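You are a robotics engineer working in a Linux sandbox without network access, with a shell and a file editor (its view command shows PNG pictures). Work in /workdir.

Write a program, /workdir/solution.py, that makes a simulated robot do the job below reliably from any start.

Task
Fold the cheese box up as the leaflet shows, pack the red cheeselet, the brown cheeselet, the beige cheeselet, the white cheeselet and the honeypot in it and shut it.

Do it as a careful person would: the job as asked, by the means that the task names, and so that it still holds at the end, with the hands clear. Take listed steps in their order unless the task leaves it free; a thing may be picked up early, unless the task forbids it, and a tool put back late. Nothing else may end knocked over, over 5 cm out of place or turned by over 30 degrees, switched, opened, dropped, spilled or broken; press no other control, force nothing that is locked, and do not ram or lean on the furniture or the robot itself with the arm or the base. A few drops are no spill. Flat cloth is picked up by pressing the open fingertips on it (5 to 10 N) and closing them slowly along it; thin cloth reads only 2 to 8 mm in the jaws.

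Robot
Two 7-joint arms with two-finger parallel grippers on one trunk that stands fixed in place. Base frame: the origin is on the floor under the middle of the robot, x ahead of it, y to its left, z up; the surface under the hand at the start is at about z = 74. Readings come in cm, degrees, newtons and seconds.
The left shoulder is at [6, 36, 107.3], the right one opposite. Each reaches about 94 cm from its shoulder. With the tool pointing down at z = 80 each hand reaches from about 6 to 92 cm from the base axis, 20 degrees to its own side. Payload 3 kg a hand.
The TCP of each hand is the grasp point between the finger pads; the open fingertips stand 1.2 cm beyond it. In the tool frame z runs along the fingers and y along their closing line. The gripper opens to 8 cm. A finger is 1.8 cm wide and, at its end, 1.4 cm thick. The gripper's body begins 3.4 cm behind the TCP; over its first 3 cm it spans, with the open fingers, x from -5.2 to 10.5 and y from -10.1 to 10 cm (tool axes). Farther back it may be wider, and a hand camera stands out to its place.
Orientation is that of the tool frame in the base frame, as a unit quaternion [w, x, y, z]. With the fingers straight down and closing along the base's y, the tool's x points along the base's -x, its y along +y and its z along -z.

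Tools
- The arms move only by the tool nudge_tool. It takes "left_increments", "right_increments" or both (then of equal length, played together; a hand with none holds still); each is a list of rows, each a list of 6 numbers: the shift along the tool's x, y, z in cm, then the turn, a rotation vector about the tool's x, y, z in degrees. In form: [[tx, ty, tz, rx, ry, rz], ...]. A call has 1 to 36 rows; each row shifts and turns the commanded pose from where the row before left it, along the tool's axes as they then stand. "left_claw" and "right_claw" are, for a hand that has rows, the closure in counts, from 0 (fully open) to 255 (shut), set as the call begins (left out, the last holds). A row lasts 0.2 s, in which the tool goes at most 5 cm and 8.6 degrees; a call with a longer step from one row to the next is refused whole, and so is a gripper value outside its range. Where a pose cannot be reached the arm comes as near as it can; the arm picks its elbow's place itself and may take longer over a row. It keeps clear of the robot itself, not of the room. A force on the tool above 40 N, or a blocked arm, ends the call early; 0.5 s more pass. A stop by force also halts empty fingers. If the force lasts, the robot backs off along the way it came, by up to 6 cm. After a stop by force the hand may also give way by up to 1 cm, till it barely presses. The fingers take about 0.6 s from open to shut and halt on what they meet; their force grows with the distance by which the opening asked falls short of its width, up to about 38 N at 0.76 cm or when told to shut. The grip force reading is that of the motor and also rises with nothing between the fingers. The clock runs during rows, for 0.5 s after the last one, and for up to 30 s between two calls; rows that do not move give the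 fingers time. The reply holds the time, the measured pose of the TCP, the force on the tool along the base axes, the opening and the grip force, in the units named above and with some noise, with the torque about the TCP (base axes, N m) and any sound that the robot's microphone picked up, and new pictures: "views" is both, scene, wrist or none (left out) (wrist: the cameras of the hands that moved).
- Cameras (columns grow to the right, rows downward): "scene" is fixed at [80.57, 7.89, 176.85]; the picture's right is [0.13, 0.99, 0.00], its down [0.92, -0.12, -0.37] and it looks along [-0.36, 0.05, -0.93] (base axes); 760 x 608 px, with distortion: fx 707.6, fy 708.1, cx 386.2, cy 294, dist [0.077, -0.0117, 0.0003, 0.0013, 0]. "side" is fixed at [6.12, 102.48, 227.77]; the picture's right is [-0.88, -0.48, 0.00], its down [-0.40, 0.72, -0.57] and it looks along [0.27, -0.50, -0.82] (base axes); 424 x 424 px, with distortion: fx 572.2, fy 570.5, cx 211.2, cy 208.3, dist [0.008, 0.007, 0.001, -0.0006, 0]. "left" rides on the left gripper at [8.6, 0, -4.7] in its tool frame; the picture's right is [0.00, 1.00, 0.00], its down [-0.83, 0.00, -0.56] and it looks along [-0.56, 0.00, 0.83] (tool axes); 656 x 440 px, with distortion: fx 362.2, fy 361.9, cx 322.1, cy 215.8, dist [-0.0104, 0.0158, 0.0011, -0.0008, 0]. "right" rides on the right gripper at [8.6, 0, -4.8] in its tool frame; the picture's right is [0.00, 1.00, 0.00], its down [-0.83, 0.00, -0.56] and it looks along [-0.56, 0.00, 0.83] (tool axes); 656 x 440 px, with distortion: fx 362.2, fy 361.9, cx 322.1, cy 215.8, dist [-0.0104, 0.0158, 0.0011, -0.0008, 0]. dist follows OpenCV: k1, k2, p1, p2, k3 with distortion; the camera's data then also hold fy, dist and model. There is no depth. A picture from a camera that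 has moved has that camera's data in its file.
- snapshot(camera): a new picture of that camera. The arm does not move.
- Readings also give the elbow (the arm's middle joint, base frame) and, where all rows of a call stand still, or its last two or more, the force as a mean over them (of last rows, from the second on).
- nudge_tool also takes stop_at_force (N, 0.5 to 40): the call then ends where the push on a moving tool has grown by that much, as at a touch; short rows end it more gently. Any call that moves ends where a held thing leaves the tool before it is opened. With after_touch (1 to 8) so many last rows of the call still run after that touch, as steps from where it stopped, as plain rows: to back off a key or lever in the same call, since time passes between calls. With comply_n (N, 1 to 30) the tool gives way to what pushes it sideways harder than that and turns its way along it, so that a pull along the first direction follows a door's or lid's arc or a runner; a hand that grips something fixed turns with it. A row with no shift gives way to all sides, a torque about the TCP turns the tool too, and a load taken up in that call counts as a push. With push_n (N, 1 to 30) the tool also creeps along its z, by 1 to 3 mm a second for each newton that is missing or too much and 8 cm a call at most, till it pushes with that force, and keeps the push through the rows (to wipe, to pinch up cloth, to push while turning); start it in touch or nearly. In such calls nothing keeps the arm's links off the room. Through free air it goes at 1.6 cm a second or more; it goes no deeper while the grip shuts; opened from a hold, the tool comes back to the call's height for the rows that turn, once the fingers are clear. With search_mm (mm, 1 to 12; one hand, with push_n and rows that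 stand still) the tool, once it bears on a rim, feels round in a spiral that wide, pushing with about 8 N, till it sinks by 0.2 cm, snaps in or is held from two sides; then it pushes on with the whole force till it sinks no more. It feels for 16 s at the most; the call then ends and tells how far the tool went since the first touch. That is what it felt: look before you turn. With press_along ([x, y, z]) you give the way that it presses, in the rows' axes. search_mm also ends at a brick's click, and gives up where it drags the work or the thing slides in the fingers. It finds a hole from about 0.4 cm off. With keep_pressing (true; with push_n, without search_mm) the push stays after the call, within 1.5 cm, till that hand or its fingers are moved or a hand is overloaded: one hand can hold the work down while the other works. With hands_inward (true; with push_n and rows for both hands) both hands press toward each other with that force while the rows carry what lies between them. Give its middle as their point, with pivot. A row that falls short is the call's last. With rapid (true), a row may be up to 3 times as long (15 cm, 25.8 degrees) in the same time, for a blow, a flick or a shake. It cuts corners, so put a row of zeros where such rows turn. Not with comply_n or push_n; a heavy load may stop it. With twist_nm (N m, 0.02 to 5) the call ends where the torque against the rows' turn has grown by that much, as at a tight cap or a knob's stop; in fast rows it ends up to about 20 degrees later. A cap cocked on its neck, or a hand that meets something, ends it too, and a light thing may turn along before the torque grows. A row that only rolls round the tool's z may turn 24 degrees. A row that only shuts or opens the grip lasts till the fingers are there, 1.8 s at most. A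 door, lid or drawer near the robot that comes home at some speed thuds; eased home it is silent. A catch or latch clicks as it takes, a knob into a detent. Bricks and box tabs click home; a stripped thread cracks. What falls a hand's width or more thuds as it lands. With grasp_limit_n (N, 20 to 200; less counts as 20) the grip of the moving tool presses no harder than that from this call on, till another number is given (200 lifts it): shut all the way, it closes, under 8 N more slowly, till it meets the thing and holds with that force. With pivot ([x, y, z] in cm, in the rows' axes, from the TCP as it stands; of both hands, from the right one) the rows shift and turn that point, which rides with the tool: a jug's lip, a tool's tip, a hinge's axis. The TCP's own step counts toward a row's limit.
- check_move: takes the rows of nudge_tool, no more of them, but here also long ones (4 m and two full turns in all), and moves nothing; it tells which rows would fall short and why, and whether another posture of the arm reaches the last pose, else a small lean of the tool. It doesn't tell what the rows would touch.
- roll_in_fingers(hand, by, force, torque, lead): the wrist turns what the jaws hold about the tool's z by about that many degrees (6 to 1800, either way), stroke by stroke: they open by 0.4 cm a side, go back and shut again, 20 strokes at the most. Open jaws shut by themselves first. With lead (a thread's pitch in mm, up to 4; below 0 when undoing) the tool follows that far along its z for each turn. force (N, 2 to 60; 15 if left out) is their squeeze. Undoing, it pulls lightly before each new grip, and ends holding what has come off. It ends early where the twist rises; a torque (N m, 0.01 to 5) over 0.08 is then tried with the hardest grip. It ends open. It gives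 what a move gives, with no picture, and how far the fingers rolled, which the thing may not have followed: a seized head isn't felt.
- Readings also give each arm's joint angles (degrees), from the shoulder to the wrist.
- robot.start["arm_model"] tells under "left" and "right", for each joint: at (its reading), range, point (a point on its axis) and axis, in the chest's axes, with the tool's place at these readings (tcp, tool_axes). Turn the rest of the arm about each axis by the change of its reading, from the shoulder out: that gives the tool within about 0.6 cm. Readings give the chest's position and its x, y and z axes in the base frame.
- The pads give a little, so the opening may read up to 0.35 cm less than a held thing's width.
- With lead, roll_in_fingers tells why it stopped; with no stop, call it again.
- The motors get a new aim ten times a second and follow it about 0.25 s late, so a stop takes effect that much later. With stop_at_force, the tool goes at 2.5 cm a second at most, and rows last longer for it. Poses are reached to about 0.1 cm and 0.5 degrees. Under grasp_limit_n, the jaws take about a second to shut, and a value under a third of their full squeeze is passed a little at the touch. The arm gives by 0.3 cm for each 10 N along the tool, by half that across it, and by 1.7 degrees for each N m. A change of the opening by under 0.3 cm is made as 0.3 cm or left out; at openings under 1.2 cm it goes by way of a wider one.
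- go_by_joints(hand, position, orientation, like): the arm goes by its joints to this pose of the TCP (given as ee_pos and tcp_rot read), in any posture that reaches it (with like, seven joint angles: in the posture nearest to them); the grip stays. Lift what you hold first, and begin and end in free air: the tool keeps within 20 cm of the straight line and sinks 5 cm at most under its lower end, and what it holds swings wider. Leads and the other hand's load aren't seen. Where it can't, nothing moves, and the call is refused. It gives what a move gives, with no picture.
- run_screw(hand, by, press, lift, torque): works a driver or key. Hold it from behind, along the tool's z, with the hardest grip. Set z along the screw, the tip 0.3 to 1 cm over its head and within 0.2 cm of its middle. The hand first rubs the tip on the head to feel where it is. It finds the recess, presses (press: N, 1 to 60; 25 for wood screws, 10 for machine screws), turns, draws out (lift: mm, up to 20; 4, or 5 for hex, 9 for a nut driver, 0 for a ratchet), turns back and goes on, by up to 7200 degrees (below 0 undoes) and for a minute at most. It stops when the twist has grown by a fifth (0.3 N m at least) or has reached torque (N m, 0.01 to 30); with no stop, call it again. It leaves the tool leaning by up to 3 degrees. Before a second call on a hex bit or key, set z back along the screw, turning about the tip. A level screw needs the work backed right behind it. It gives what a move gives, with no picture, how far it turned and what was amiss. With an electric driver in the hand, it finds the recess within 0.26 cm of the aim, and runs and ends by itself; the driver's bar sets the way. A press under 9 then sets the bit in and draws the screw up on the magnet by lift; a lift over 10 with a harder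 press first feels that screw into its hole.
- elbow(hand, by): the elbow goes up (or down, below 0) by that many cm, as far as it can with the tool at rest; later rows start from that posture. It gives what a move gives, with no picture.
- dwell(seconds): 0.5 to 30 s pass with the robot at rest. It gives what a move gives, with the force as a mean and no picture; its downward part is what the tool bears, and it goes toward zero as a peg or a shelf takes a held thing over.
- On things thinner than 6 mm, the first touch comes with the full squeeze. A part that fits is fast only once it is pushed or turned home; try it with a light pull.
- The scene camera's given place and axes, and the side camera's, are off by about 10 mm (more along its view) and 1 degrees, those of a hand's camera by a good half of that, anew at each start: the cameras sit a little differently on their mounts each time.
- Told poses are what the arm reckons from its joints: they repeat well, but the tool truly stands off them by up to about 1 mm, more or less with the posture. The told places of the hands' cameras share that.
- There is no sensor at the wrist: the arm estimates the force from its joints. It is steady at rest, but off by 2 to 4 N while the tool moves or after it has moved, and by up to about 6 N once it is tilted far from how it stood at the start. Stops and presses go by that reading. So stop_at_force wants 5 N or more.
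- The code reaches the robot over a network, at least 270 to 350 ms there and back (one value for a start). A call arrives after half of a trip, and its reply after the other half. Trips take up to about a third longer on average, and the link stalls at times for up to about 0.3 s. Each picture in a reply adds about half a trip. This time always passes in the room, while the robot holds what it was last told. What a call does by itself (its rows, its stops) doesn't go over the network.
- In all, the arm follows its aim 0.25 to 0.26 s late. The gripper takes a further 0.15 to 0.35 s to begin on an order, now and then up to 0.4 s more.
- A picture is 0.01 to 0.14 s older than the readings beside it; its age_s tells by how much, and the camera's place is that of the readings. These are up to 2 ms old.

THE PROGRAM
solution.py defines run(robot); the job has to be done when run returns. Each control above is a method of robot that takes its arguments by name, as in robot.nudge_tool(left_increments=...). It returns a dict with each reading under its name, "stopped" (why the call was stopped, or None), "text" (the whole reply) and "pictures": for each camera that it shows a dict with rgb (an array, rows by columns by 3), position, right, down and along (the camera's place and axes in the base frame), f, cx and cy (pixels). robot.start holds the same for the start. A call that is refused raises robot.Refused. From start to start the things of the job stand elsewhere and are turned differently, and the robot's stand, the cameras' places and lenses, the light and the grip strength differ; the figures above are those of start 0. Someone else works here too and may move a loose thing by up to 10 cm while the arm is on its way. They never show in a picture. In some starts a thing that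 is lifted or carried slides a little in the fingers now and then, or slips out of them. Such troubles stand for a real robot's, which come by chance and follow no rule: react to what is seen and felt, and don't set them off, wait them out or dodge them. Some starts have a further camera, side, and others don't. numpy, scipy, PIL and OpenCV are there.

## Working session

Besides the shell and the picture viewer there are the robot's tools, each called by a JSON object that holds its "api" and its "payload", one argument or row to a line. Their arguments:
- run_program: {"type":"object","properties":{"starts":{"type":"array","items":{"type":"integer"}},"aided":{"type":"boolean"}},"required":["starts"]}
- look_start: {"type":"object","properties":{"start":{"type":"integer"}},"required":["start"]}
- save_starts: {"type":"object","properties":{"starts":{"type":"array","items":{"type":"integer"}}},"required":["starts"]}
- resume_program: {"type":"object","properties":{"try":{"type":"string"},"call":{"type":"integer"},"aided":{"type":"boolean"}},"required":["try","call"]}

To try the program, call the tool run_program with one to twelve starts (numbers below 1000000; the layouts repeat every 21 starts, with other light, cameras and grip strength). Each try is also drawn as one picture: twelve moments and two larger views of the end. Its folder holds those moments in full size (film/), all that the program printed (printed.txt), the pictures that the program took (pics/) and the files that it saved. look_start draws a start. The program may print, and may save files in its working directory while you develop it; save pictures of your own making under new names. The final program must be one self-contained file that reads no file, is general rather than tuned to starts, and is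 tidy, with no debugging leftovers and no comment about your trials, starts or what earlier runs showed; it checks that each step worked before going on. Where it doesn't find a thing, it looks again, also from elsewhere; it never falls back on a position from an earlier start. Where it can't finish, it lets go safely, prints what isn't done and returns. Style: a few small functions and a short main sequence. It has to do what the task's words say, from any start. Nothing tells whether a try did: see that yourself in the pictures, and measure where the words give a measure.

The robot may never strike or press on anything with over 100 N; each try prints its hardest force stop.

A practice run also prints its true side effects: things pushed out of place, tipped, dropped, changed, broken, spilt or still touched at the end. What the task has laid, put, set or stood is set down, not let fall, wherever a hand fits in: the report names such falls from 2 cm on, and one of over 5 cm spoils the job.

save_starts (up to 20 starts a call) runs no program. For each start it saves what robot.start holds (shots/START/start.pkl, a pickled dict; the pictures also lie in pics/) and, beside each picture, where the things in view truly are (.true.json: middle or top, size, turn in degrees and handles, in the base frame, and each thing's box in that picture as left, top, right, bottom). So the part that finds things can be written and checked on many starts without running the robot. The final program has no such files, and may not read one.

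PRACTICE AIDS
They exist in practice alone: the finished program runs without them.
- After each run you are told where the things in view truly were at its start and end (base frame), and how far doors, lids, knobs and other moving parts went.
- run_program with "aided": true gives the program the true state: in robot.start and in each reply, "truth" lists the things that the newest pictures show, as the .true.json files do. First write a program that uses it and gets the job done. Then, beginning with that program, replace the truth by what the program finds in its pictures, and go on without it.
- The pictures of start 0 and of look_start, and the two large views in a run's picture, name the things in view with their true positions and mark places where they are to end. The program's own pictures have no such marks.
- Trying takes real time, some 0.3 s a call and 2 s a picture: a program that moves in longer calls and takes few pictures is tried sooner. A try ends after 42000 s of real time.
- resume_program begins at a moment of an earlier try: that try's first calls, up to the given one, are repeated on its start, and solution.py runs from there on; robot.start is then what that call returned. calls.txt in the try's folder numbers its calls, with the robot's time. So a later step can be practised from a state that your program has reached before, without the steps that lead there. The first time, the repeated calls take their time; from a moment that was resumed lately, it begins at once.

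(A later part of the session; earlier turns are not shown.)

```bash
cd /workdir; cat src/2_see.py
```

```text
# The blank: each panel's parent and its corners (u, v) while flat. The first two corners are its hinge.
CARD = 0.3
PANELS = {"base": (None, [(-8.65, -9.15), (8.65, -9.15), (8.65, 9.15), (-8.65, 9.15)])}
for _name, _parent, _start, _end, _half, _tip in (
        ("front", "base", -9.15, -14.06, 8.7, 8.7), ("top", "front", -14.06, -14.75, 8.5, 8.5),
        ("inner", "top", -14.75, -19.5, 8.35, 8.1), ("back", "base", 9.15, 14.06, 8.5, 8.5),
        ("lid", "back", 14.06, 31.37, 8.2, 8.2), ("flap", "lid", 31.37, 35.35, 7.65, 6.5)):
    PANELS[_name] = _parent, [(-_half, _start), (_half, _start), (_tip, _end), (-_tip, _end)]
for _s in (-1, 1):
    PANELS["side", _s] = "base", [(8.65 * _s, -8.8), (8.65 * _s, 8.8), (13.5 * _s, 8.8), (13.5 * _s, -8.8)]
    for _e, _end in ((-1, 14.7), (1, 14.45)):
        PANELS["ear", _s, _e] = ("side", _s), [(u * _s, v * _e) for u, v in (
            (8.85, 8.8), (13.35, 8.8), (13.35, _end - 1.8), (12.35, _end), (8.85, _end))]
    PANELS["wing", _s] = "lid", [(u * _s, v) for u, v in (
        (8.2, 30.6), (8.2, 14.7), (9.8, 15.4), (11.15, 16.9), (12.2, 19.1), (12.2, 29.1))]


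def rim_points(corners):
    """Points along a panel's rim, each with the rim's direction there, the panel lying to its left."""
    corners = np.c_[corners, np.zeros(len(corners))]
    if np.cross(corners[1] - corners[0], corners[2] - corners[1])[2] < 0:
        corners = corners[::-1]
    points = []
    for first, last in zip(corners, np.roll(corners, -1, 0)):
        length = np.linalg.norm(last - first)
        count = max(1, int(length / 0.6))
        points += [(first + (last - first) * (i + 0.5) / count, (last - first) / length) for i in range(count)]
    return np.array(points)


RIMS = {name: rim_points(corners) for name, (_, corners) in PANELS.items()}


class Box(Frame):
    """Where the box lies and how far each panel is folded up from its parent."""

    def __init__(self, x, y, yaw, hand=1, angle=None):
        super().__init__(x, y, yaw, hand)
        self.angle = angle or dict.fromkeys(PANELS, 0.0)
        self.placed = {"base": (self.axes, self.point(CARD / 2 * UP))}
        for name, (parent, corners) in list(PANELS.items())[1:]:
            first, second, third = np.c_[corners[:3], np.zeros(3)]
            axis = (second - first) / np.linalg.norm(second - first)
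            spin = turn(axis, self.angle[name] * np.sign(np.cross(axis, third - first)[2]))
            axes, origin = self.placed[parent]
            self.placed[name] = axes @ spin, origin + axes @ (first - spin @ first)

    def changed(self, by=(0, 0, 0), angle=()):
        return Box(self.x + by[0], self.y + by[1], self.yaw + by[2], self.hand, {**self.angle, **dict(angle)})

    def on(self, name, flat):
        """Where points of the flat blank are now."""
        axes, origin = self.placed[name]
        return origin + np.asarray(flat, float) @ axes.T

    def corners(self, name):
        flat = np.array(PANELS[name][1])
        return self.on(name, np.vstack([np.c_[flat, np.full(len(flat), z)] for z in (-CARD / 2, CARD / 2)]))

    def rims(self):
        """All rim points, and at each the rim's direction, the way out of the panel and the panel's normal."""
        parts = []
        for name, rim in RIMS.items():
            axes = self.placed[name][0]
            parts.append([self.on(name, rim[:, 0]), rim[:, 1] @ axes.T, np.cross(rim[:, 1], UP) @ axes.T,
                          np.tile(axes[:, 2], (len(rim), 1))])
        return np.concatenate(parts, axis=1)


def sample(image, pixels):
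    """The image's values at these pixels (rows of points); NaN outside it."""
    return cv2.remap(image, np.float32(pixels), None, cv2.INTER_LINEAR, borderValue=(np.nan,) * 4)


class View:
    """A picture from a hand's camera, with its colours taken relative to the table's."""

    def __init__(self, hand, picture, tool, gap):
        self.hand, self.picture = hand, picture
        self.shape = picture["rgb"].shape[:2]
        rgb = cv2.GaussianBlur(np.float32(picture["rgb"]), (0, 0), 0.8) + 3
        rgb[self.fingers(tool, gap)] = np.nan
        colour = np.log(rgb / rgb[..., 1:2])
        colour[..., 1] = np.log(rgb[..., 1])
        table = (colour[..., 0] < -0.07) & (colour[..., 2] > colour[..., 0] + 0.08)
        usual = np.median(colour[table], axis=0)
        self.colour = colour - usual
        self.warmth = (rgb[..., 0] - np.exp(usual[0] - usual[2]) * rgb[..., 2]) / np.exp(usual[1])

    def fingers(self, tool, gap):
        mask = np.zeros(self.shape, np.uint8)
        for side in (-1, 1):
            corners = [(x, side * (gap / 2 + y), z) for z, thick in ((1.6, 2.0), (-2.6, 3.4))
                       for x in (-1.6, 1.6) for y in (-0.5, thick)]
            pixels = self.project(tool[0] + np.array(corners) @ tool[1].T)
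            cv2.fillConvexPoly(mask, cv2.convexHull(np.int32(pixels)), 1)
        return mask > 0

    def camera(self, mount=None):
        mount = self.hand.mount if mount is None else mount
        axes = np.column_stack([self.picture[key] for key in ("right", "down", "along")])
        return self.picture["position"] + axes @ mount[:3], axes @ turn(mount[3:], 1)

    def project(self, points, mount=None):
        position, axes = self.camera(mount)
        x, y, z = np.moveaxis((points - position) @ axes, -1, 0)
        x, y = (np.clip(value / np.maximum(z, 0.1), -2, 2) for value in (x, y))
        lens = self.picture
        k1, k2, p1, p2, k3 = lens.get("dist", [0] * 5)
        r = np.minimum(x * x + y * y, 1.5)
        gain = 1 + r * (k1 + r * (k2 + r * k3))
        return np.stack([lens["cx"] + lens["f"] * (x * gain + 2 * p1 * x * y + p2 * (r + 2 * x * x)),
                         lens["cy"] + lens.get("fy", lens["f"]) * (y * gain + 2 * p2 * x * y + p1 * (r + 2 * y * y))], -1)

    def mask(self, box):
        mask = np.zeros(self.shape, np.uint8)
        for name in PANELS:
            cv2.fillConvexPoly(mask, cv2.convexHull(np.int32(16 * self.project(box.corners(name)))), 1, shift=4)
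        return np.float32(mask)

    def rims(self, rims, mount=None):
        """The rim points in the picture, at the card's outer face, and the way out of their panel."""
        point, along, out, normal = rims
        pixel, ahead, outside, face = self.project(
            np.array([point, point + 0.1 * along, point + 0.1 * out, point + CARD / 2 * normal]), mount)
        across = (ahead - pixel)[:, ::-1] * [1, -1]
        across /= np.linalg.norm(across, axis=1, keepdims=True) + 1e-9
        across *= np.sign(np.sum(across * (outside - pixel), 1, keepdims=True))
        return pixel + across * np.abs(np.sum(across * (face - pixel), 1, keepdims=True)), across

    def outline(self, box, reach):
        """Follows the box's outline against the table: which rim points show there, and where."""
        pixel, across = self.rims(box.rims())
        ray = lambda steps: pixel[:, None] + across[:, None] * np.asarray(steps)[:, None]
        free = (sample(self.mask(box), ray([2, 3.5, 5])) < 0.1).all(1)
        steps = np.arange(-reach - 2, reach + 2.1, 0.5)
        warmth = sample(self.warmth, ray(steps))
        fall = np.nan_to_num(warmth[:, :-6] - warmth[:, 6:]) * (warmth[:, 6:] < 0.5 * warmth[:, :-6])
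        best = np.argmax(fall[:, 1:-1], 1) + 1
        before, peak, after = (fall[np.arange(len(fall)), best + i] for i in (-1, 0, 1))
        found = free & (peak > 0.12) & (peak >= before) & (peak >= after) & np.isfinite(warmth).all(1)
        offset = steps[best + 3] + 0.25 * (after - before) / np.maximum(2 * peak - before - after, 1e-6)
        return found, (pixel + across * offset[:, None])[found], across[found], free & np.isfinite(warmth).all(1)


def fit(box, views, hinges=(), calibrate=False, reaches=(10, 5, 2.5)):
    """Moves the box, these hinges and, if asked, the cameras on their mounts till the outline fits."""
    hands = list(dict.fromkeys(view.hand for view in views)) if calibrate else []
    for reach in reaches:
        seen = [view.outline(box, reach) for view in views]

        def moved(values):
            return box.changed(values[:3], {name: box.angle[name] + by for name, by in zip(hinges, values[3:])})

        def errors(values):
            rims, mounts = moved(values).rims(), dict(zip(hands, values[3 + len(hinges):].reshape(-1, 6)))
            misses = [np.sum((view.rims(rims[:, found], mounts.get(view.hand))[0] - pixel) * across, 1)
                      for view, (found, pixel, across, _) in zip(views, seen)]
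            return np.concatenate([*misses, values[:3 + len(hinges)] * 0.1, values[3 + len(hinges):]])

        start = np.concatenate([np.zeros(3 + len(hinges)), *[hand.mount for hand in hands]])
        values = least_squares(errors, start, loss="soft_l1", f_scale=reach / 5, max_nfev=8).x
        for hand, mount in zip(hands, values[3 + len(hinges):].reshape(-1, 6)):
            hand.mount = mount
        good = np.sum(np.abs(errors(values)[:-len(values)]) < 1.5) / max(1, sum(part[3].sum() for part in seen))
        box = moved(values)
    return box, good


def grid(height, low=(12, -90), high=(120, 90), step=0.5):
    x, y = np.meshgrid(np.arange(low[0], high[0], step), np.arange(low[1], high[1], step), indexing="ij")
    return np.dstack([x, y, np.full_like(x, TABLE + height)])


def find_blank(views):
    """Searches the whole table for the flat blank."""
    cells = grid(CARD)
    warm = [sample(view.warmth, view.project(cells)) for view in views]
    card = sum(np.where(np.isfinite(w), np.where(w > 0.25, 1, -1), 0) for w in warm).clip(-1, 1)
    card = np.pad(np.float32(card), 80)
    best = -np.inf, None
    for yaw in range(-180, 180, 3):
        shape, blank = np.zeros((161, 161), np.uint8), Box(0, 0, yaw)
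        for name in PANELS:
            cv2.fillConvexPoly(shape, cv2.convexHull(np.int32(np.round(blank.corners(name)[:, 1::-1] * 2 + 80))), 1)
        pattern = 4.0 * np.float32(shape) - 3 * cv2.dilate(shape, np.ones((7, 7))) - 0.7 * cv2.erode(shape, np.ones((9, 9)))
        _, score, _, (j, i) = cv2.minMaxLoc(cv2.matchTemplate(card, np.float32(pattern), cv2.TM_CCORR))
        if score > best[0]:
            best = score, Box(*cells[i, j, :2], yaw)
    return best[1]


# Each item's radius, height, and the colour of its top's border with the leeway for it.
ITEMS = {"red cheeselet": (2.6, 2.3, (0.85, -0.24, -0.19), 1.3), "brown cheeselet": (2.6, 2.3, (0.52, 0.07, -0.37), 1.1),
         "beige cheeselet": (2.6, 2.3, (0.34, 0.44, -0.23), 0.9), "white cheeselet": (2.6, 2.3, (0.25, 0.6, -0.06), 0.9),
         "honeypot": (2.15, 3.0, (0.37, 0.2, -0.45), 1.8)}
LABEL = (0.26, 0.62, -0.06)


def likeness(colour, usual, leeway=1.0):
    return np.nan_to_num(np.exp(-np.sum(((colour - usual) / (leeway * np.array([0.14, 0.45, 0.13]))) ** 2, -1)))


def item_scores(view, name, low, high, step):
    """How well a white label inside this item's border fits at each cell of a grid."""
    radius, height, border, leeway = ITEMS[name]
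    cells = grid(height, low, high, step)
    colour = sample(view.colour, view.project(cells))
    distance = step * np.hypot(*(np.indices((2 * int(4 / step) + 1,) * 2) - int(4 / step)))

    def mean(image, inner, outer):
        ring = np.float32(np.clip(np.minimum(distance - inner, outer - distance) / step + 0.5, 0, 1))
        return cv2.filter2D(np.float32(image), -1, ring / ring.sum())

    white = likeness(colour, LABEL)
    beyond = mean(np.where(np.isnan(colour[..., 0]), 0.6, white), radius + 0.1, radius + 1.1)
    return cells, (mean(white, -1, 1.3) - 1.4 * beyond) * mean(likeness(colour, border, leeway), 1.7, radius - 0.15)


def find_items(views, low=(12, -90), high=(120, 90), step=0.3):
    """The items that these views show, each where it fits best and better than any other item does."""
    best = {}
    for view in views:
        maps = {name: item_scores(view, name, low, high, step) for name in ITEMS}
        top = cv2.dilate(np.max([score for _, score in maps.values()], 0), np.ones((int(3 / step),) * 2))
        for name, (cells, score) in maps.items():
            _, value, _, (j, i) = cv2.minMaxLoc(np.where(score >= top, score, 0))
            if value > best.get(name, (0.2,))[0]:
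                best[name] = value, cells[i, j, :2]
    return {name: place for name, (_, place) in best.items()}, best


class Table:
    """A map of the table: its near edge, its bare part, and how far each cell is from what stands at its back."""

    def __init__(self, views, blank, items):
        cells = grid(0, step=1)
        self.cells = cells[..., :2]
        bare = np.any([likeness(sample(view.colour, view.project(cells)), 0, [0.8, 1.5, 0.6]) > 0.3 for view in views], 0)
        bare = cv2.morphologyEx(np.uint8(bare), cv2.MORPH_OPEN, np.ones((3, 3))) > 0
        x, middle = cells[..., 0], np.abs(cells[0, :, 1]) < 30
        self.edge = np.percentile(x[np.argmax(bare, 0), 0][middle], 30)
        u, v, _ = np.moveaxis(blank.local(cells), -1, 0)
        bare |= (np.abs(u) < 15) & (v > -21) & (v < 37) & (x > self.edge)
        for place in items.values():
            bare |= np.linalg.norm(self.cells - place, axis=-1) < 6
        bare = cv2.morphologyEx(np.uint8(bare), cv2.MORPH_CLOSE, np.ones((5, 5)))
        self.far = x[(bare == 0) & middle & (x > self.edge + 25)].min(initial=x.max())
        self.margin = cv2.distanceTransform(bare, cv2.DIST_L2, 5)
        self.room = cv2.distanceTransform(bare | (x < self.far - 3), cv2.DIST_L2, 5)

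    def room_at(self, points):
        i, j = np.clip(np.round(points[:, :2] - self.cells[0, 0]), 0, np.array(self.room.shape) - 1).astype(int).T
        return self.room[i, j]


class Bench:
    """Both hands, and what their cameras last saw."""

    def __init__(self, robot):
        self.robot = robot
        self.hands = left, right = Hand(robot, "left"), Hand(robot, "right")
        left.other, right.other = right, left
        self.box = self.table = self.goal = self.front = self.rear = None
        self.items = {}

    def view(self, hand):
        return View(hand, self.robot.snapshot(camera=hand.name)["pictures"][hand.name], hand.pose, hand.gap)

    def views_from(self, x, y, height):
        """Pictures of the table from high above."""
        views = []
        for hand in sorted(self.hands, key=lambda hand: hand.side * hand.pose[0][1]):
            hand.reach(ROOM.tool([x, y * hand.side, height], -U), 36, gap=8)
        for hand in self.hands:
            views.append(self.view(hand))
        self.go_home()
        return views

    def go_home(self):
        for hand in sorted(self.hands, key=lambda hand: hand.pressing):
            hand.go_home()

    def let_go(self):
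        for hand in sorted(self.hands, key=lambda hand: hand.pressing):
            hand.let_go()

    def survey(self):
        """Finds the flat blank and the items, and learns from the blank how the cameras sit."""
        views = []
        for x, y, height in ((40, 30, 46), (52, 22, 42), (32, 42, 46)):
            views += self.views_from(x, y, height) + [self.view(hand) for hand in self.hands]
            self.box, good = fit(find_blank(views), views, calibrate=True, reaches=(14, 7, 3.5, 2.5))
            self.items = find_items(views)[0]
            if good > 0.7 and len(self.items) == len(ITEMS):
                self.table = Table(views, self.box, self.items)
                return
        raise Failed("the box and the five items were not all found")

    def look(self, hinges=()):
        views = [self.view(hand) for hand in self.hands]
        self.box, good = fit(find_blank(views), views)
        self.items.update(find_items(views)[0])
```

```bash
cd /workdir; cat src/3_carry.py src/4_fold.py src/5_main.py
```

```text
GRASP = 1.0         # height of the fingertips above an item's foot
CARRY = 7.5         # and above the table while they carry it into the box
SLOTS = dict(zip(ITEMS, [(3.9, -3.9), (-3.9, -3.9), (3.9, 3.9), (-3.9, 3.9), (0, 0)]))
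MIDDLE = np.array([0, 7.0, 0])      # the flat blank's centre of friction, and its friction's mean radius
GYRATION = 17.5
CORNERS = np.vstack([rim[::4, 0] for rim in RIMS.values()])
# Where a fingertip can push the flat blank, each with the way out of its rim there.
PUSHES = [(np.array([u * s, v, 0]), out * [s, 1, 1]) for s in (-1, 1) for u, v, out in (
    (8.2, -17.8, U), (13.35, -11, U), (13.5, -5, U), (13.5, 0, U), (13.5, 4, U), (13.5, 7, U), (13.35, 11, U),
    (12.2, 21, U), (12.2, 27.5, U), (7, 33.7, U), (0.5, -19.5, -V), (5, -19.7, -V), (0.5, 35.35, V), (4.5, 35.35, V))]
BODY = np.array([(x, y, z) for x, y in ((-3, 10), (3, 10), (-3, -10), (3, -10), (3, 5), (3, -5), (10.5, 2), (10.5, -2), (-5, 0))
                 for z in (-3.4, -8)])


def heading(hand, angle):
    """Level direction for the camera: 0 is toward the robot, 90 outward, 180 ahead."""
    return -cos(angle) * U + sin(angle) * hand.side * V


def item_pose(place, height, camera, lean):
    return ROOM.tool([*place, height], camera, sin(lean) * camera - cos(lean) * UP)


def nearest_hand(bench, place):
    return min(bench.hands, key=lambda hand: np.linalg.norm(place - hand.shoulder))


def approach(bench, hand, place, lean):
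    """The camera's direction for a hand at this place, such that the gripper keeps off what stands about."""
    x, y = place - hand.shoulder
    ahead = 180 - np.degrees(np.arctan2(y * hand.side, x))
    angles = ahead + np.array([0, -12, 12, -24, 24]) if lean > 6 else [90, 60, 120, 30, 150, 0, 180]

    def room(angle):
        position, axes = item_pose(place, GRASP, heading(hand, angle), lean)
        return min(bench.table.room_at(position + BODY @ axes.T).min(), 3.5)

    return heading(hand, max(angles, key=room))


def pick_up(bench, name, lean, hand):
    """Takes the item, after a look at it from just above; leaning raises the camera's side of the hand."""
    radius = ITEMS[name][0]
    place = bench.items[name]
    camera = approach(bench, hand, place, lean)
    hand.reach(item_pose(place, 12, camera, lean), 22, gap=8)
    seen = find_items([bench.view(hand)], place - 16, place + 16, 0.12)[0]
    bench.items.update(seen)
    if name not in seen or np.linalg.norm(seen[name] - place) > 2:
        raise Failed(f"the {name} is no longer where it was")
    place = seen[name]
    hand.move(item_pose(place, 4.5, camera, lean))
    if hand.feel((GRASP - 4.5) * UP, force=8, step=0.5):
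        raise Failed(f"the fingers did not get down beside the {name}")
    hand.grip(0, grasp_limit_n=20)
    if abs(hand.gap - 2 * radius) > 0.7:
        raise Failed(f"the fingers missed the {name}")
    return camera


def set_down(hand, name, pose):
    """Lowers the held item from above this pose till it stands, and lets go of it."""
    hand.move((pose[0] + 1.5 * UP, pose[1]), step=1, stop_at_force=10)
    hand.feel(-1.6 * UP)
    if abs(hand.gap - 2 * ITEMS[name][0]) > 0.7:
        raise Failed(f"the {name} slipped out")
    hand.grip(2 * ITEMS[name][0] + 0.7, grasp_limit_n=200)
    hand.shift(3 * UP, step=1)


def in_the_way(bench, places, path=(), margin=0):
    """Which of these places the blank passes on this path or its way in, or the fingers that fold it."""
    points = np.c_[places, np.zeros(len(places))]
    u, v, _ = bench.goal.local(points).T
    found = (np.abs(u) < 21.5 + margin) & (v > -31 - margin) & (v < 43 + margin)
    for pose in (bench.box, *path):
        u, v, _ = pose.local(points).T
        found |= np.hypot(np.maximum(np.abs(u) - 10, 0), np.maximum(np.abs(v - 7.9) - 24, 0)) < 9.5 + margin
    return found


def set_aside(bench, name, path=()):
    """Moves the item to the nearest free spot that an upright hand reaches well."""
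    table, place = bench.table, bench.items[name]
    hand = nearest_hand(bench, place)
    lean = np.interp(np.linalg.norm(place - hand.shoulder), [76, 80.5, 83.5, 86, 88.4], [0, 10, 20, 28, 38])
    spots = table.cells[(table.margin > 6) & (table.room > 12)]
    distance = np.linalg.norm(spots - hand.shoulder, axis=1)
    spots = spots[(distance > 38 + 0.8 * lean) & (distance < 74) & ~in_the_way(bench, spots, path, 2)]
    for other in bench.items.keys() - {name}:
        spots = spots[np.linalg.norm(spots - bench.items[other], axis=1) > 9.5]
    if not len(spots):
        raise Failed(f"there is no free spot for the {name}")
    spot = spots[np.argmin(np.linalg.norm(spots - place, axis=1))]
    pick_up(bench, name, lean, hand)
    pose = item_pose(spot, GRASP, approach(bench, hand, spot, lean), lean)
    hand.shift(4 * UP, step=1.5)
    hand.move((pose[0] + 4 * UP, pose[1]), step=2.5)
    set_down(hand, name, pose)
    bench.items[name] = spot


def packed(bench, name):
    return np.abs(bench.box.local([*bench.items[name], 0])[:2]).max() < 7.6 - ITEMS[name][0]


def pack(bench, name):
    """Carries the item low, round the raised lid, and sets it down in its slot."""
    box, place = bench.box, bench.items[name]
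    hand = nearest_hand(bench, place)
    if np.linalg.norm(place - hand.shoulder) > 76:
        return set_aside(bench, name)
    slot, outward = np.array([*SLOTS[name], 0]), hand.side * box.hand
    camera = outward * np.sign(slot[1]) * slot / np.linalg.norm(slot) if slot.any() else outward * V
    lean = 4 if camera @ slot >= 0 else 0
    at = lambda u, v, height, camera: box.tool([u, v, height], camera, sin(lean) * camera - cos(lean) * UP)
    pick_up(bench, name, lean, hand)
    hand.shift((CARRY - GRASP) * UP, step=1.5)
    u, v, _ = box.local(hand.tip())
    if v > 3:
        side = -1 if u < -10 else 1
        hand.shift(box.axes @ U * (np.clip(u, -21, 21) - u), step=2.5)
        hand.move(at(np.clip(u, -21, 21), v, CARRY, outward * V))
        hand.move(at(np.clip(u, -21, 21), v, CARRY, side * U), at(15 * side, v, CARRY, side * U), at(15 * side, 3, CARRY, side * U), step=2.5)
    hand.move(at(*slot[:2], CARRY, camera), step=2.5)
    set_down(hand, name, at(*slot[:2], GRASP + CARD, camera))
    hand.rise(24)
    bench.items[name] = box.point(slot)[:2]


def choose_place(bench):
    """The blank is folded lying across the robot, with its lid to the side that takes less turning."""
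    side = 1 if cos(bench.box.yaw) > 0 else -1
    x = max(min(52, bench.table.far - 24), bench.table.edge + 17)
    bench.goal = Box(x, -4 * side, 90 - 90 * side, side)
    bench.box = Box(bench.box.x, bench.box.y, bench.box.yaw, side)
    bench.rear, bench.front = bench.hands[::side]


def misplacement(frame, goal):
    return np.sqrt(np.mean(np.sum((frame.point(CORNERS) - goal.point(CORNERS)) ** 2, 1)))


def pushed(box, point, out):
    """The poses that a flat blank goes through when a fingertip pushes it at this point."""
    spin = np.degrees(box.hand * np.cross(point - MIDDLE, -out)[2] / GYRATION ** 2)
    path, middle = [box], box.point(MIDDLE)
    for step in (0.25,) * 8 + (0.5,) * 30:
        yaw = path[-1].yaw + spin * step
        turned = Frame(0, 0, yaw, box.hand)
        middle = middle - step * turned.axes @ out
        path.append(Frame(*(middle - turned.point(MIDDLE))[:2], yaw, box.hand))
    return path


def plan_push(bench):
    """The push that brings the blank nearest to its place and keeps blank and hand clear of other things."""
    box, table = bench.box, bench.table
    best = misplacement(box, bench.goal) - 0.1, None
    least = min(2.5, table.room_at(box.point(CORNERS)).min())
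    for (point, out), hand in product(PUSHES, bench.hands):
        camera = approach(bench, hand, box.point(point + 2.5 * out)[:2], 0)
        path = pushed(box, point, out)
        for i, pose in enumerate(path):
            tip = pose.point(point + (1.4 if i else 2.5) * out)
            position, axes = item_pose(tip[:2], 0, camera, 0)
            if (not 32 < np.linalg.norm(tip[:2] - hand.shoulder) < 77 or tip[1] * hand.side < -12
                    or table.room_at(position + BODY @ axes.T).min() < 0.5 or abs(pose.yaw - box.yaw) > 40
                    or table.room_at(pose.point(CORNERS)).min() < least or pose.point(MIDDLE)[0] < table.edge + 10):
                break
            left = misplacement(pose, bench.goal) - 0.001 * tip[1] * hand.side
            if i and left < best[0]:
                best = left, (hand, camera, point, out, path[:i + 1])
    if not best[1]:
        raise Failed("the blank cannot be pushed to its place")
    return best[1]


def push_blank(hand, camera, point, out, path):
    def at(pose, height, away=0.0):
        way = pose.axes @ out
        finger = 0.9 * abs(way @ camera) + FINGER * abs(np.cross(way, camera)[2])
        return item_pose(pose.point(point + (finger + away) * out)[:2], height, camera, 0)

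    hand.reach(at(path[0], 1.0, 0.8), gap=0)
    over_table = hand.touch_table()
    height = hand.tip()[2] - TABLE + 0.06 if over_table else 0.14
    hand.move(*[at(pose, height) for pose in path], at(path[-1], height + 0.3, 0.8), step=0.6)


def ray(angle):
    """The direction that rises from V by this angle."""
    return cos(angle) * V + sin(angle) * UP


def swung(pose, pivot, out, angle):
    """The pose after a turn about a level axis through the pivot that raises the direction out by this angle."""
    spin = turn(np.cross(out, UP), angle)
    return pivot + spin @ (pose[0] - pivot), spin @ pose[1]


def hold(hand, box, u, v, camera, gap=8, lean=0):
    """Presses the card on the table with the open fingers, and eases off any sideways force."""
    hand.reach(box.tool([u, v, 1.5], camera, -sin(lean) * camera - cos(lean) * UP), gap=gap)
    if not hand.feel(-2 * UP):
        raise Failed("there was no card to hold down")
    hand.press(14)
    for _ in range(2):
        hand.press(14, hand.force * [0.02, 0.02, 0])


def lift_edge(hand, box, hinge, out, edge, camera, top, preload, gap=0, wait=0):
    """Raises a card's edge (its distance and height from the hinge) about the hinge, by the friction of a finger's back."""
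    width, height = edge
    hand.reach(box.tool(hinge + (width + FINGER + gap / 2 + 0.7) * out + 0.6 * UP, camera), gap=gap)
    out = box.axes @ out
    if not hand.touch_table():
        raise Failed("there is no table beside the card")
    hand.shift(0.1 * UP)
    if not hand.feel(-1.6 * out):
        raise Failed("the fingers did not meet the card's edge")
    touch, axes = hand.aim[0] - 0.1 * UP, hand.aim[1]

    def at(angle, depth):
        return swung((touch - depth * out, axes), touch - width * out - height * UP, out, angle)[0], axes

    hand.move(at(0, preload), step=0.2)
    hand.move(*[at(angle, preload) for angle in (*span(25 / width, 10, 25 / width), *span(12, top, 3))])
    hand.wait(wait)
    hand.move(*[at(angle, preload * (4 * angle / top - 3)) for angle in span(top, top / 2, 3)])
    hand.shift(1.2 * out + 0.6 * UP, step=0.5)


def fold_over(hand, box, hinge, out, width, start, goal, wait):
    """Pushes a slightly raised panel well past upright and keeps it there, so that it springs back to upright."""
    lap = min(width * sin(start) - 0.15, 1.6)

    def at(angle, lead=0.0):
        short = np.interp(angle, [60, 90, 160], [lap, 0.7, 1.1])
        radius, drop = (width - short, 0) if angle > 90 else (width, short)
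        height = radius * sin(angle) + CARD / 2 * (1 - cos(angle)) - drop
        return box.tool(hinge + (radius * cos(angle) + CARD / 2 * sin(angle) + FINGER - lead) * out + max(height, 0.15) * UP, V)

    hand.reach(at(start, -1.0), gap=0)
    hand.move(*[at(angle, np.interp(angle, [60, 130], [0.45, 0.1])) for angle in span(start, goal, 4.5)], step=0.45)
    hand.wait(wait)
    hand.move(*[at(angle) for angle in span(goal, 90, 8)], at(60))


def start_side(bench, side):
    """Starts a side wall's crease: one hand holds that wall down while the other lifts the rest of the blank."""
    box, raised = bench.box, bench.box.angle["side", -side]
    holder, lifter = (bench.rear, bench.front)[::side]
    edge = 17.3 + 4.85 * cos(raised), 4.85 * sin(raised)
    hold(holder, box, 11.9 * side, 3.2 * side, side * U)
    lift_edge(lifter, box, side * (8.65 * U - 7 * V), -side * U, edge, -side * V, 55, 0.3 + 0.2 * edge[1], wait=15)
    holder.ease(2.4 * UP, 0.2)


def raise_side(bench, side, goal, wait):
    box = bench.box
    hold(bench.front, box, 0, -18.3, -V)
    fold_over(bench.rear, box, 8.65 * side * U - 3 * V, side * U, 4.85, box.angle["side", side], goal, wait)


def pinch_ear(bench, side):
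    """Turns a back ear in, lifting it so that it does not catch on the edge of the back wall."""
    box, hand = bench.box, bench.front

    def at(angle, height):
        along = cos(angle) * V - side * sin(angle) * U
        return box.tool(8.75 * side * U + 8.8 * V + 3.6 * along + height * UP, -along)

    start = box.angle["ear", side, 1]
    hold(bench.rear, box, 0, 29.5, V)
    hand.reach(at(start, 2.2), gap=4)
    hand.grip(0)
    hand.move(at(start, 3.2), at(max(start, 15), 3.2), step=0.3)
    hand.move(*[at(angle, np.interp(angle, [20, 60], [3.2, 2.3])) for angle in (*span(max(start, 20), 100, 5), *span(100, 50, 8))])
    hand.grip(3)


def turn_ear(bench, side, end, goal=140, give=0.7, wait=0):
    """Pushes an ear round, well past square. Till the front is latched, the side wall gives under this push."""
    box, hand = bench.box, bench.front
    start = max(0, box.angle["ear", side, end] - 5)

    def at(angle, away=0.0):
        hinge = np.array([(8.65 + give * min(1, (angle / 110) ** 2)) * side, 8.8 * end, np.interp(angle, [0, 24], [1.8, 3.4])])
        along, normal = np.array([[-side * sin(angle), end * cos(angle), 0], [side * cos(angle), end * sin(angle), 0]])
        finger = FINGER * abs(cos(angle)) + 0.9 * abs(sin(angle))
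        return box.tool(hinge + 4.2 * along + (finger + CARD / 2 + away) * normal, -V)

    hold(bench.rear, box, 0, 29 if end > 0 else 17, V)
    hand.reach(at(start, 2.5), gap=0)
    hand.move(*[at(angle) for angle in (*span(start, start + 24, 4), *span(start + 30, goal, 6))], step=0.6)
    hand.wait(wait)
    hand.move(*[at(angle) for angle in span(goal, 60, 10)])


def start_front(bench):
    hold(bench.rear, bench.box, 0, 15.5, -U)
    lift_edge(bench.front, bench.box, -9.15 * V, -V, (10.3, 0), -U, 60, 0.4, gap=3.3)


def roll_front(bench):
    """Raises the front wall and rolls it over the ears, in strokes that work the ears in under it."""
    box, hand = bench.box, bench.front
    at = lambda v, z: box.tool([0, v - 1.65 - FINGER, z], -U)
    up = lambda angle: at(-9.15 - 10.2 * cos(angle), 10.2 * sin(angle) - 0.95)
    over = lambda first, last: [at(-8.8 + 3.9 * sin(angle), 5.3 + 3.9 * cos(angle)) for angle in span(first, last, 5)]
    hold(bench.rear, box, 0, 15.5, -U)
    start = min(box.angle["front"], 60) - 6
    hand.reach((up(start)[0] - 1.7 * box.axes @ V, up(start)[1]), 12, gap=3.3)
    hand.move(*[up(angle) for angle in span(start, 96, 4)], *over(10, 90))
    for back in (75, 60, 75):
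        hand.move(at(-4.9, 4.8), step=0.15)
        hand.move(*over(90, back), *over(back, 90))
    hand.move(at(-4.9, 4.8), at(-5, 4.2), at(-5, 1.6), step=0.2, stop_at_force=20)
    bench.rear.rise(13)
    latch_front(hand, box)


def latch_front(hand, box):
    """Squeezes and rocks the doubled wall, which lies between the fingers, and presses its tabs home."""
    at = lambda v, lean: box.tool([0, v, 1.2], -U, sin(lean) * V - sin(4) * U - UP)
    hand.move(at(-8.4, 0), gap=2.2, step=0.2)
    hand.move(at(-8.7, 0), gap=0, step=0.2)
    for lean in (8, -3, 8, -3):
        hand.move(*[at(-8.8, lean * part) for part in (1 / 3, 2 / 3, 1, 1)])
    hand.move(at(-8.8, 0))
    hand.grip(4)
    hand.rise(7)
    hand.grip(0)
    hand.feel(-2.5 * UP, force=15)
    hand.press(20)


def grip_wall(hand, pose):
    hand.reach((pose[0] + 3.5 * UP, pose[1]), 9, gap=3)
    hand.move(pose, step=1, stop_at_force=12)
    hand.grip(0)
    if not 0.5 < hand.gap < 1.5:
        raise Failed("the fingers missed the front wall")


def tip_tray(hand, at, top, step, wait):
    """Tips the gripped tray through these poses and, whatever happens, back down; the other hand lets go on the way."""
    try:
        hand.move(*[at(angle) for angle in span(0, top, step)])
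        hand.wait(wait)
    finally:
        reached = np.degrees(Rotation.from_matrix(at(0)[1].T @ hand.aim[1]).magnitude())
        hand.move(*[at(angle) for angle in span(reached, min(reached, 24), 3)])
        hand.other.rise(7)
        hand.move(*[at(angle) for angle in span(min(reached, 24), 0, 3)])
        hand.grip(3)


def start_wing(bench, side):
    """Starts a wing's crease: one hand holds the wing down while the other tips the box about that hinge."""
    box, hand = bench.box, bench.front
    pose = box.tool([-4.5 * side, -8.8, 3], -U, side * sin(15) * U - cos(15) * UP)
    pivot, out = box.point([8.2 * side, 0, CARD / 2]), -side * box.axes @ U
    grip_wall(hand, pose)
    hold(bench.rear, box, 10.9 * side, 23.8, side * U, gap=7, lean=8)
    tip_tray(hand, lambda angle: swung((pose[0] + 0.6 * sin(angle) / cos(angle) * UP, pose[1]), pivot, out, angle), 56, 1.7, 15)


def raise_wing(bench, side, goal, wait):
    box = bench.box
    hold(bench.front, box, 0, 13.2, -U)
    fold_over(bench.rear, box, 8.2 * side * U + 28.3 * V, side * U, 3.85, box.angle["wing", side], goal, wait)


def raise_back(bench):
    """Creases the back wall: the tray is tipped up about that hinge while the table bears the lid."""
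    box, hand = bench.box, bench.rear
    pose = box.tool([0, -8.8, 3], -U)

    def at(angle):
        position, axes = swung(pose, box.point([0, 9.15, CARD / 2]), -box.axes @ V, angle)
        return position + 0.2 * min(1, angle / 10) * UP, axes

    grip_wall(hand, pose)
    tip_tray(hand, at, 90, 3, 20)


def lid_end(wall, slope):
    """Where the flap's hinge is with the back wall and the lid at these slopes."""
    return 9.15 * V + CARD / 2 * UP + 4.91 * ray(wall) + 17.31 * ray(slope)


def bend_flap(bench):
    """Pinches the flap and turns it in. It is left short of square, so that it will press on the front wall."""
    box, hand = bench.box, bench.rear
    wall, slope, start = box.angle["back"], box.angle["back"] + box.angle["lid"], box.angle["flap"]
    end = lid_end(wall, slope)
    at = lambda angle, away=1.1: box.tool(end + away * ray(slope + angle), -U, -ray(slope + angle))
    hand.reach(at(start, 6), end[2] + 8, gap=5)
    hand.move(at(start), step=1, stop_at_force=10)
    hand.grip(0)
    hand.move(*[at(angle) for angle in (*span(start, 98, 4), *span(98, 54, 4))])
    hand.grip(4)
    hand.move(at(54, 6))


def edge_pose(box, point, shaft):
    """Puts the edge of the fingertips that faces the tray on this point, with the hand rising by this angle."""
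    return box.tool(point + 0.9 * ray(shaft - 90), ray(shaft - 90), -ray(shaft))


def lower_lid(bench):
    """Pushes the lid over from behind till it is nearly shut, with the other hand on the front wall at first."""
    box, front, rear = bench.box, bench.front, bench.rear
    wall, start = box.angle["back"], box.angle["back"] + box.angle["lid"]

    def at(slope):
        end = lid_end(np.interp(slope, [start, max(100, start + 15)], [min(wall, slope), 90]), slope)
        return edge_pose(box, end - 2.5 * ray(slope) + CARD / 2 * ray(slope - 90), np.clip(slope - 4, 25, 50))

    position, axes = at(start - 5)
    rear.reach((position - 6 * axes[:, 2], axes), 24, gap=5)
    rear.move((position, axes), step=1.5)
    front.reach(box.tool(-8.8 * V + 6.5 * UP + 0.9 * ray(35), -V, ray(-55)), 9, gap=6)
    if not front.feel(-2 * UP):
        raise Failed("the fingers missed the front wall")
    front.press(12, press_along=(-UP @ front.aim[1]).tolist())
    rear.move(*[at(slope) for slope in span(start - 5, 132, 3)])
    front.ease(UP, 0.5)
    front.shift(box.axes @ (-10 * V + 2 * UP))
    rear.move(edge_pose(box, V + 8 * UP, 50), step=0.6)


def tuck_flap(bench):
    """One finger keeps the lid down and the other guides the flap in, while the other hand backs the back wall."""
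    box, front, rear = bench.box, bench.front, bench.rear
    pads = lambda point: box.tool(point + 2.5 * ray(20), -U, -ray(110))

    def on_flap(slope, flap, along=2.5):
        return lid_end(90, slope) + along * ray(slope + flap) + CARD / 2 * ray(slope + flap - 90)

    start = on_flap(161, 51, 2.3)
    front.move(pads(start - 11 * V + 4 * UP), gap=5)
    front.move(pads(start + 2 * UP), pads(start - 0.4 * UP), step=0.5)
    rear.shift(box.axes @ (4 * V + 1.5 * UP), step=1)
    rear.move(edge_pose(box, 12 * V + 10 * UP, 80), edge_pose(box, 11 * V + 3.3 * UP, 80))
    rear.move(edge_pose(box, 9.3 * V + 3.3 * UP, 80), step=0.4)
    front.move(*[pads(on_flap(slope, flap) + 0.2 * V) for slope, flap in ((162, 70), (162, 85), (162, 98), (166, 98), (169, 95))], step=0.18)
    front.shift(box.axes @ (-1.8 * V), step=0.3)
    rear.shift(box.axes @ (3 * V))
    rear.go_home()
    front.feel(-4 * UP, force=10, step=0.3)
    front.shift(1.5 * UP, step=0.3)


def shut_lid(bench):
    lower_lid(bench)
    tuck_flap(bench)


def press_lid(bench):
    bench.front.reach(bench.box.tool([0, -5, 8], -V), 10, gap=0)
    bench.front.feel(-3.4 * UP, force=8)


def ensure(bench, what, done, action, *arguments, hinges=(), tries=3):
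    """Takes a step till a look shows that it has worked."""
    for _ in range(tries):
        if done():
            return
        try:
            action(bench, *arguments)
        except (Failed, bench.robot.Refused) as trouble:
            print(f"To {what}: {trouble}.")
            bench.let_go()
        bench.go_home()
        bench.look(hinges)
    if not done():
        raise Failed(f"could not {what}")


def crease(bench, hinge, least, action, *arguments):
    ensure(bench, f"fold the panel {hinge}", lambda: bench.box.angle[hinge] >= least, action, *arguments, hinges=[hinge])


def push_into_place(bench):
    """Sets aside an item that is in the blank's way, or else gives the blank one push."""
    *push, path = plan_push(bench)
    for name, place in bench.items.items():
        if in_the_way(bench, place[None], path)[0]:
            return set_aside(bench, name, path)
    push_blank(*push, path)


def lay_out(bench):
    choose_place(bench)
    ensure(bench, "push the blank to its place", lambda: misplacement(bench.box, bench.goal) < 1.4, push_into_place, tries=25)
    for name in ITEMS:
        ensure(bench, f"set the {name} aside", lambda: not in_the_way(bench, bench.items[name][None])[0], set_aside, name)


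def fold_tray(bench):
    for side in (-1, 1):
        crease(bench, ("side", side), 14, start_side, side)
    for side in (1, -1):
        crease(bench, ("side", side), 45, raise_side, side, 125, 0)
        crease(bench, ("side", side), 83, raise_side, side, 160, 15)
    for side in (1, -1):
        crease(bench, ("ear", side, 1), 25, pinch_ear, side)
        crease(bench, ("ear", side, -1), 62, turn_ear, side, -1)
    crease(bench, "front", 13, start_front)
    ensure(bench, "latch the front wall", lambda: min(bench.box.angle[name] for name in ("front", "top", "inner")) > 80,
           roll_front, hinges=["front", "top", "inner"])
    for side in (-1, 1):
        crease(bench, ("ear", side, 1), 88, turn_ear, side, 1, 165, 0.1, 5)


def fold_lid(bench):
    for side in (1, -1):
        crease(bench, ("wing", side), 14, start_wing, side)
    for side in (1, -1):
        crease(bench, ("wing", side), 45, raise_wing, side, 125, 0)
        crease(bench, ("wing", side), 85, raise_wing, side, 165, 5)
    crease(bench, "back", 28, raise_back)
    crease(bench, "flap", 42, bend_flap)


def fill(bench):
    for name in ITEMS:
        ensure(bench, f"pack the {name}", lambda: packed(bench, name), pack, name, tries=6)


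def shut(bench):
    lid = lambda: bench.box.angle["back"] + bench.box.angle["lid"]
    ensure(bench, "tuck the flap in", lambda: lid() > 170, shut_lid, hinges=["back", "lid", "flap"])
    ensure(bench, "press the lid home", lambda: lid() > 178, press_lid, hinges=["back", "lid", "flap"])


def run(robot):
    bench = Bench(robot)
    steps = {"find the things": Bench.survey, "lay out the blank": lay_out, "fold the tray": fold_tray,
             "fold the lid": fold_lid, "pack the box": fill, "shut the box": shut}
    for done, step in enumerate(steps.values()):
        try:
            step(bench)
        except (Failed, robot.Refused) as trouble:
            print(f"Stopped: {trouble}. Not done: {', '.join(list(steps)[done:])}.")
            bench.let_go()
            return
    print("The box is folded, packed and shut.")
```

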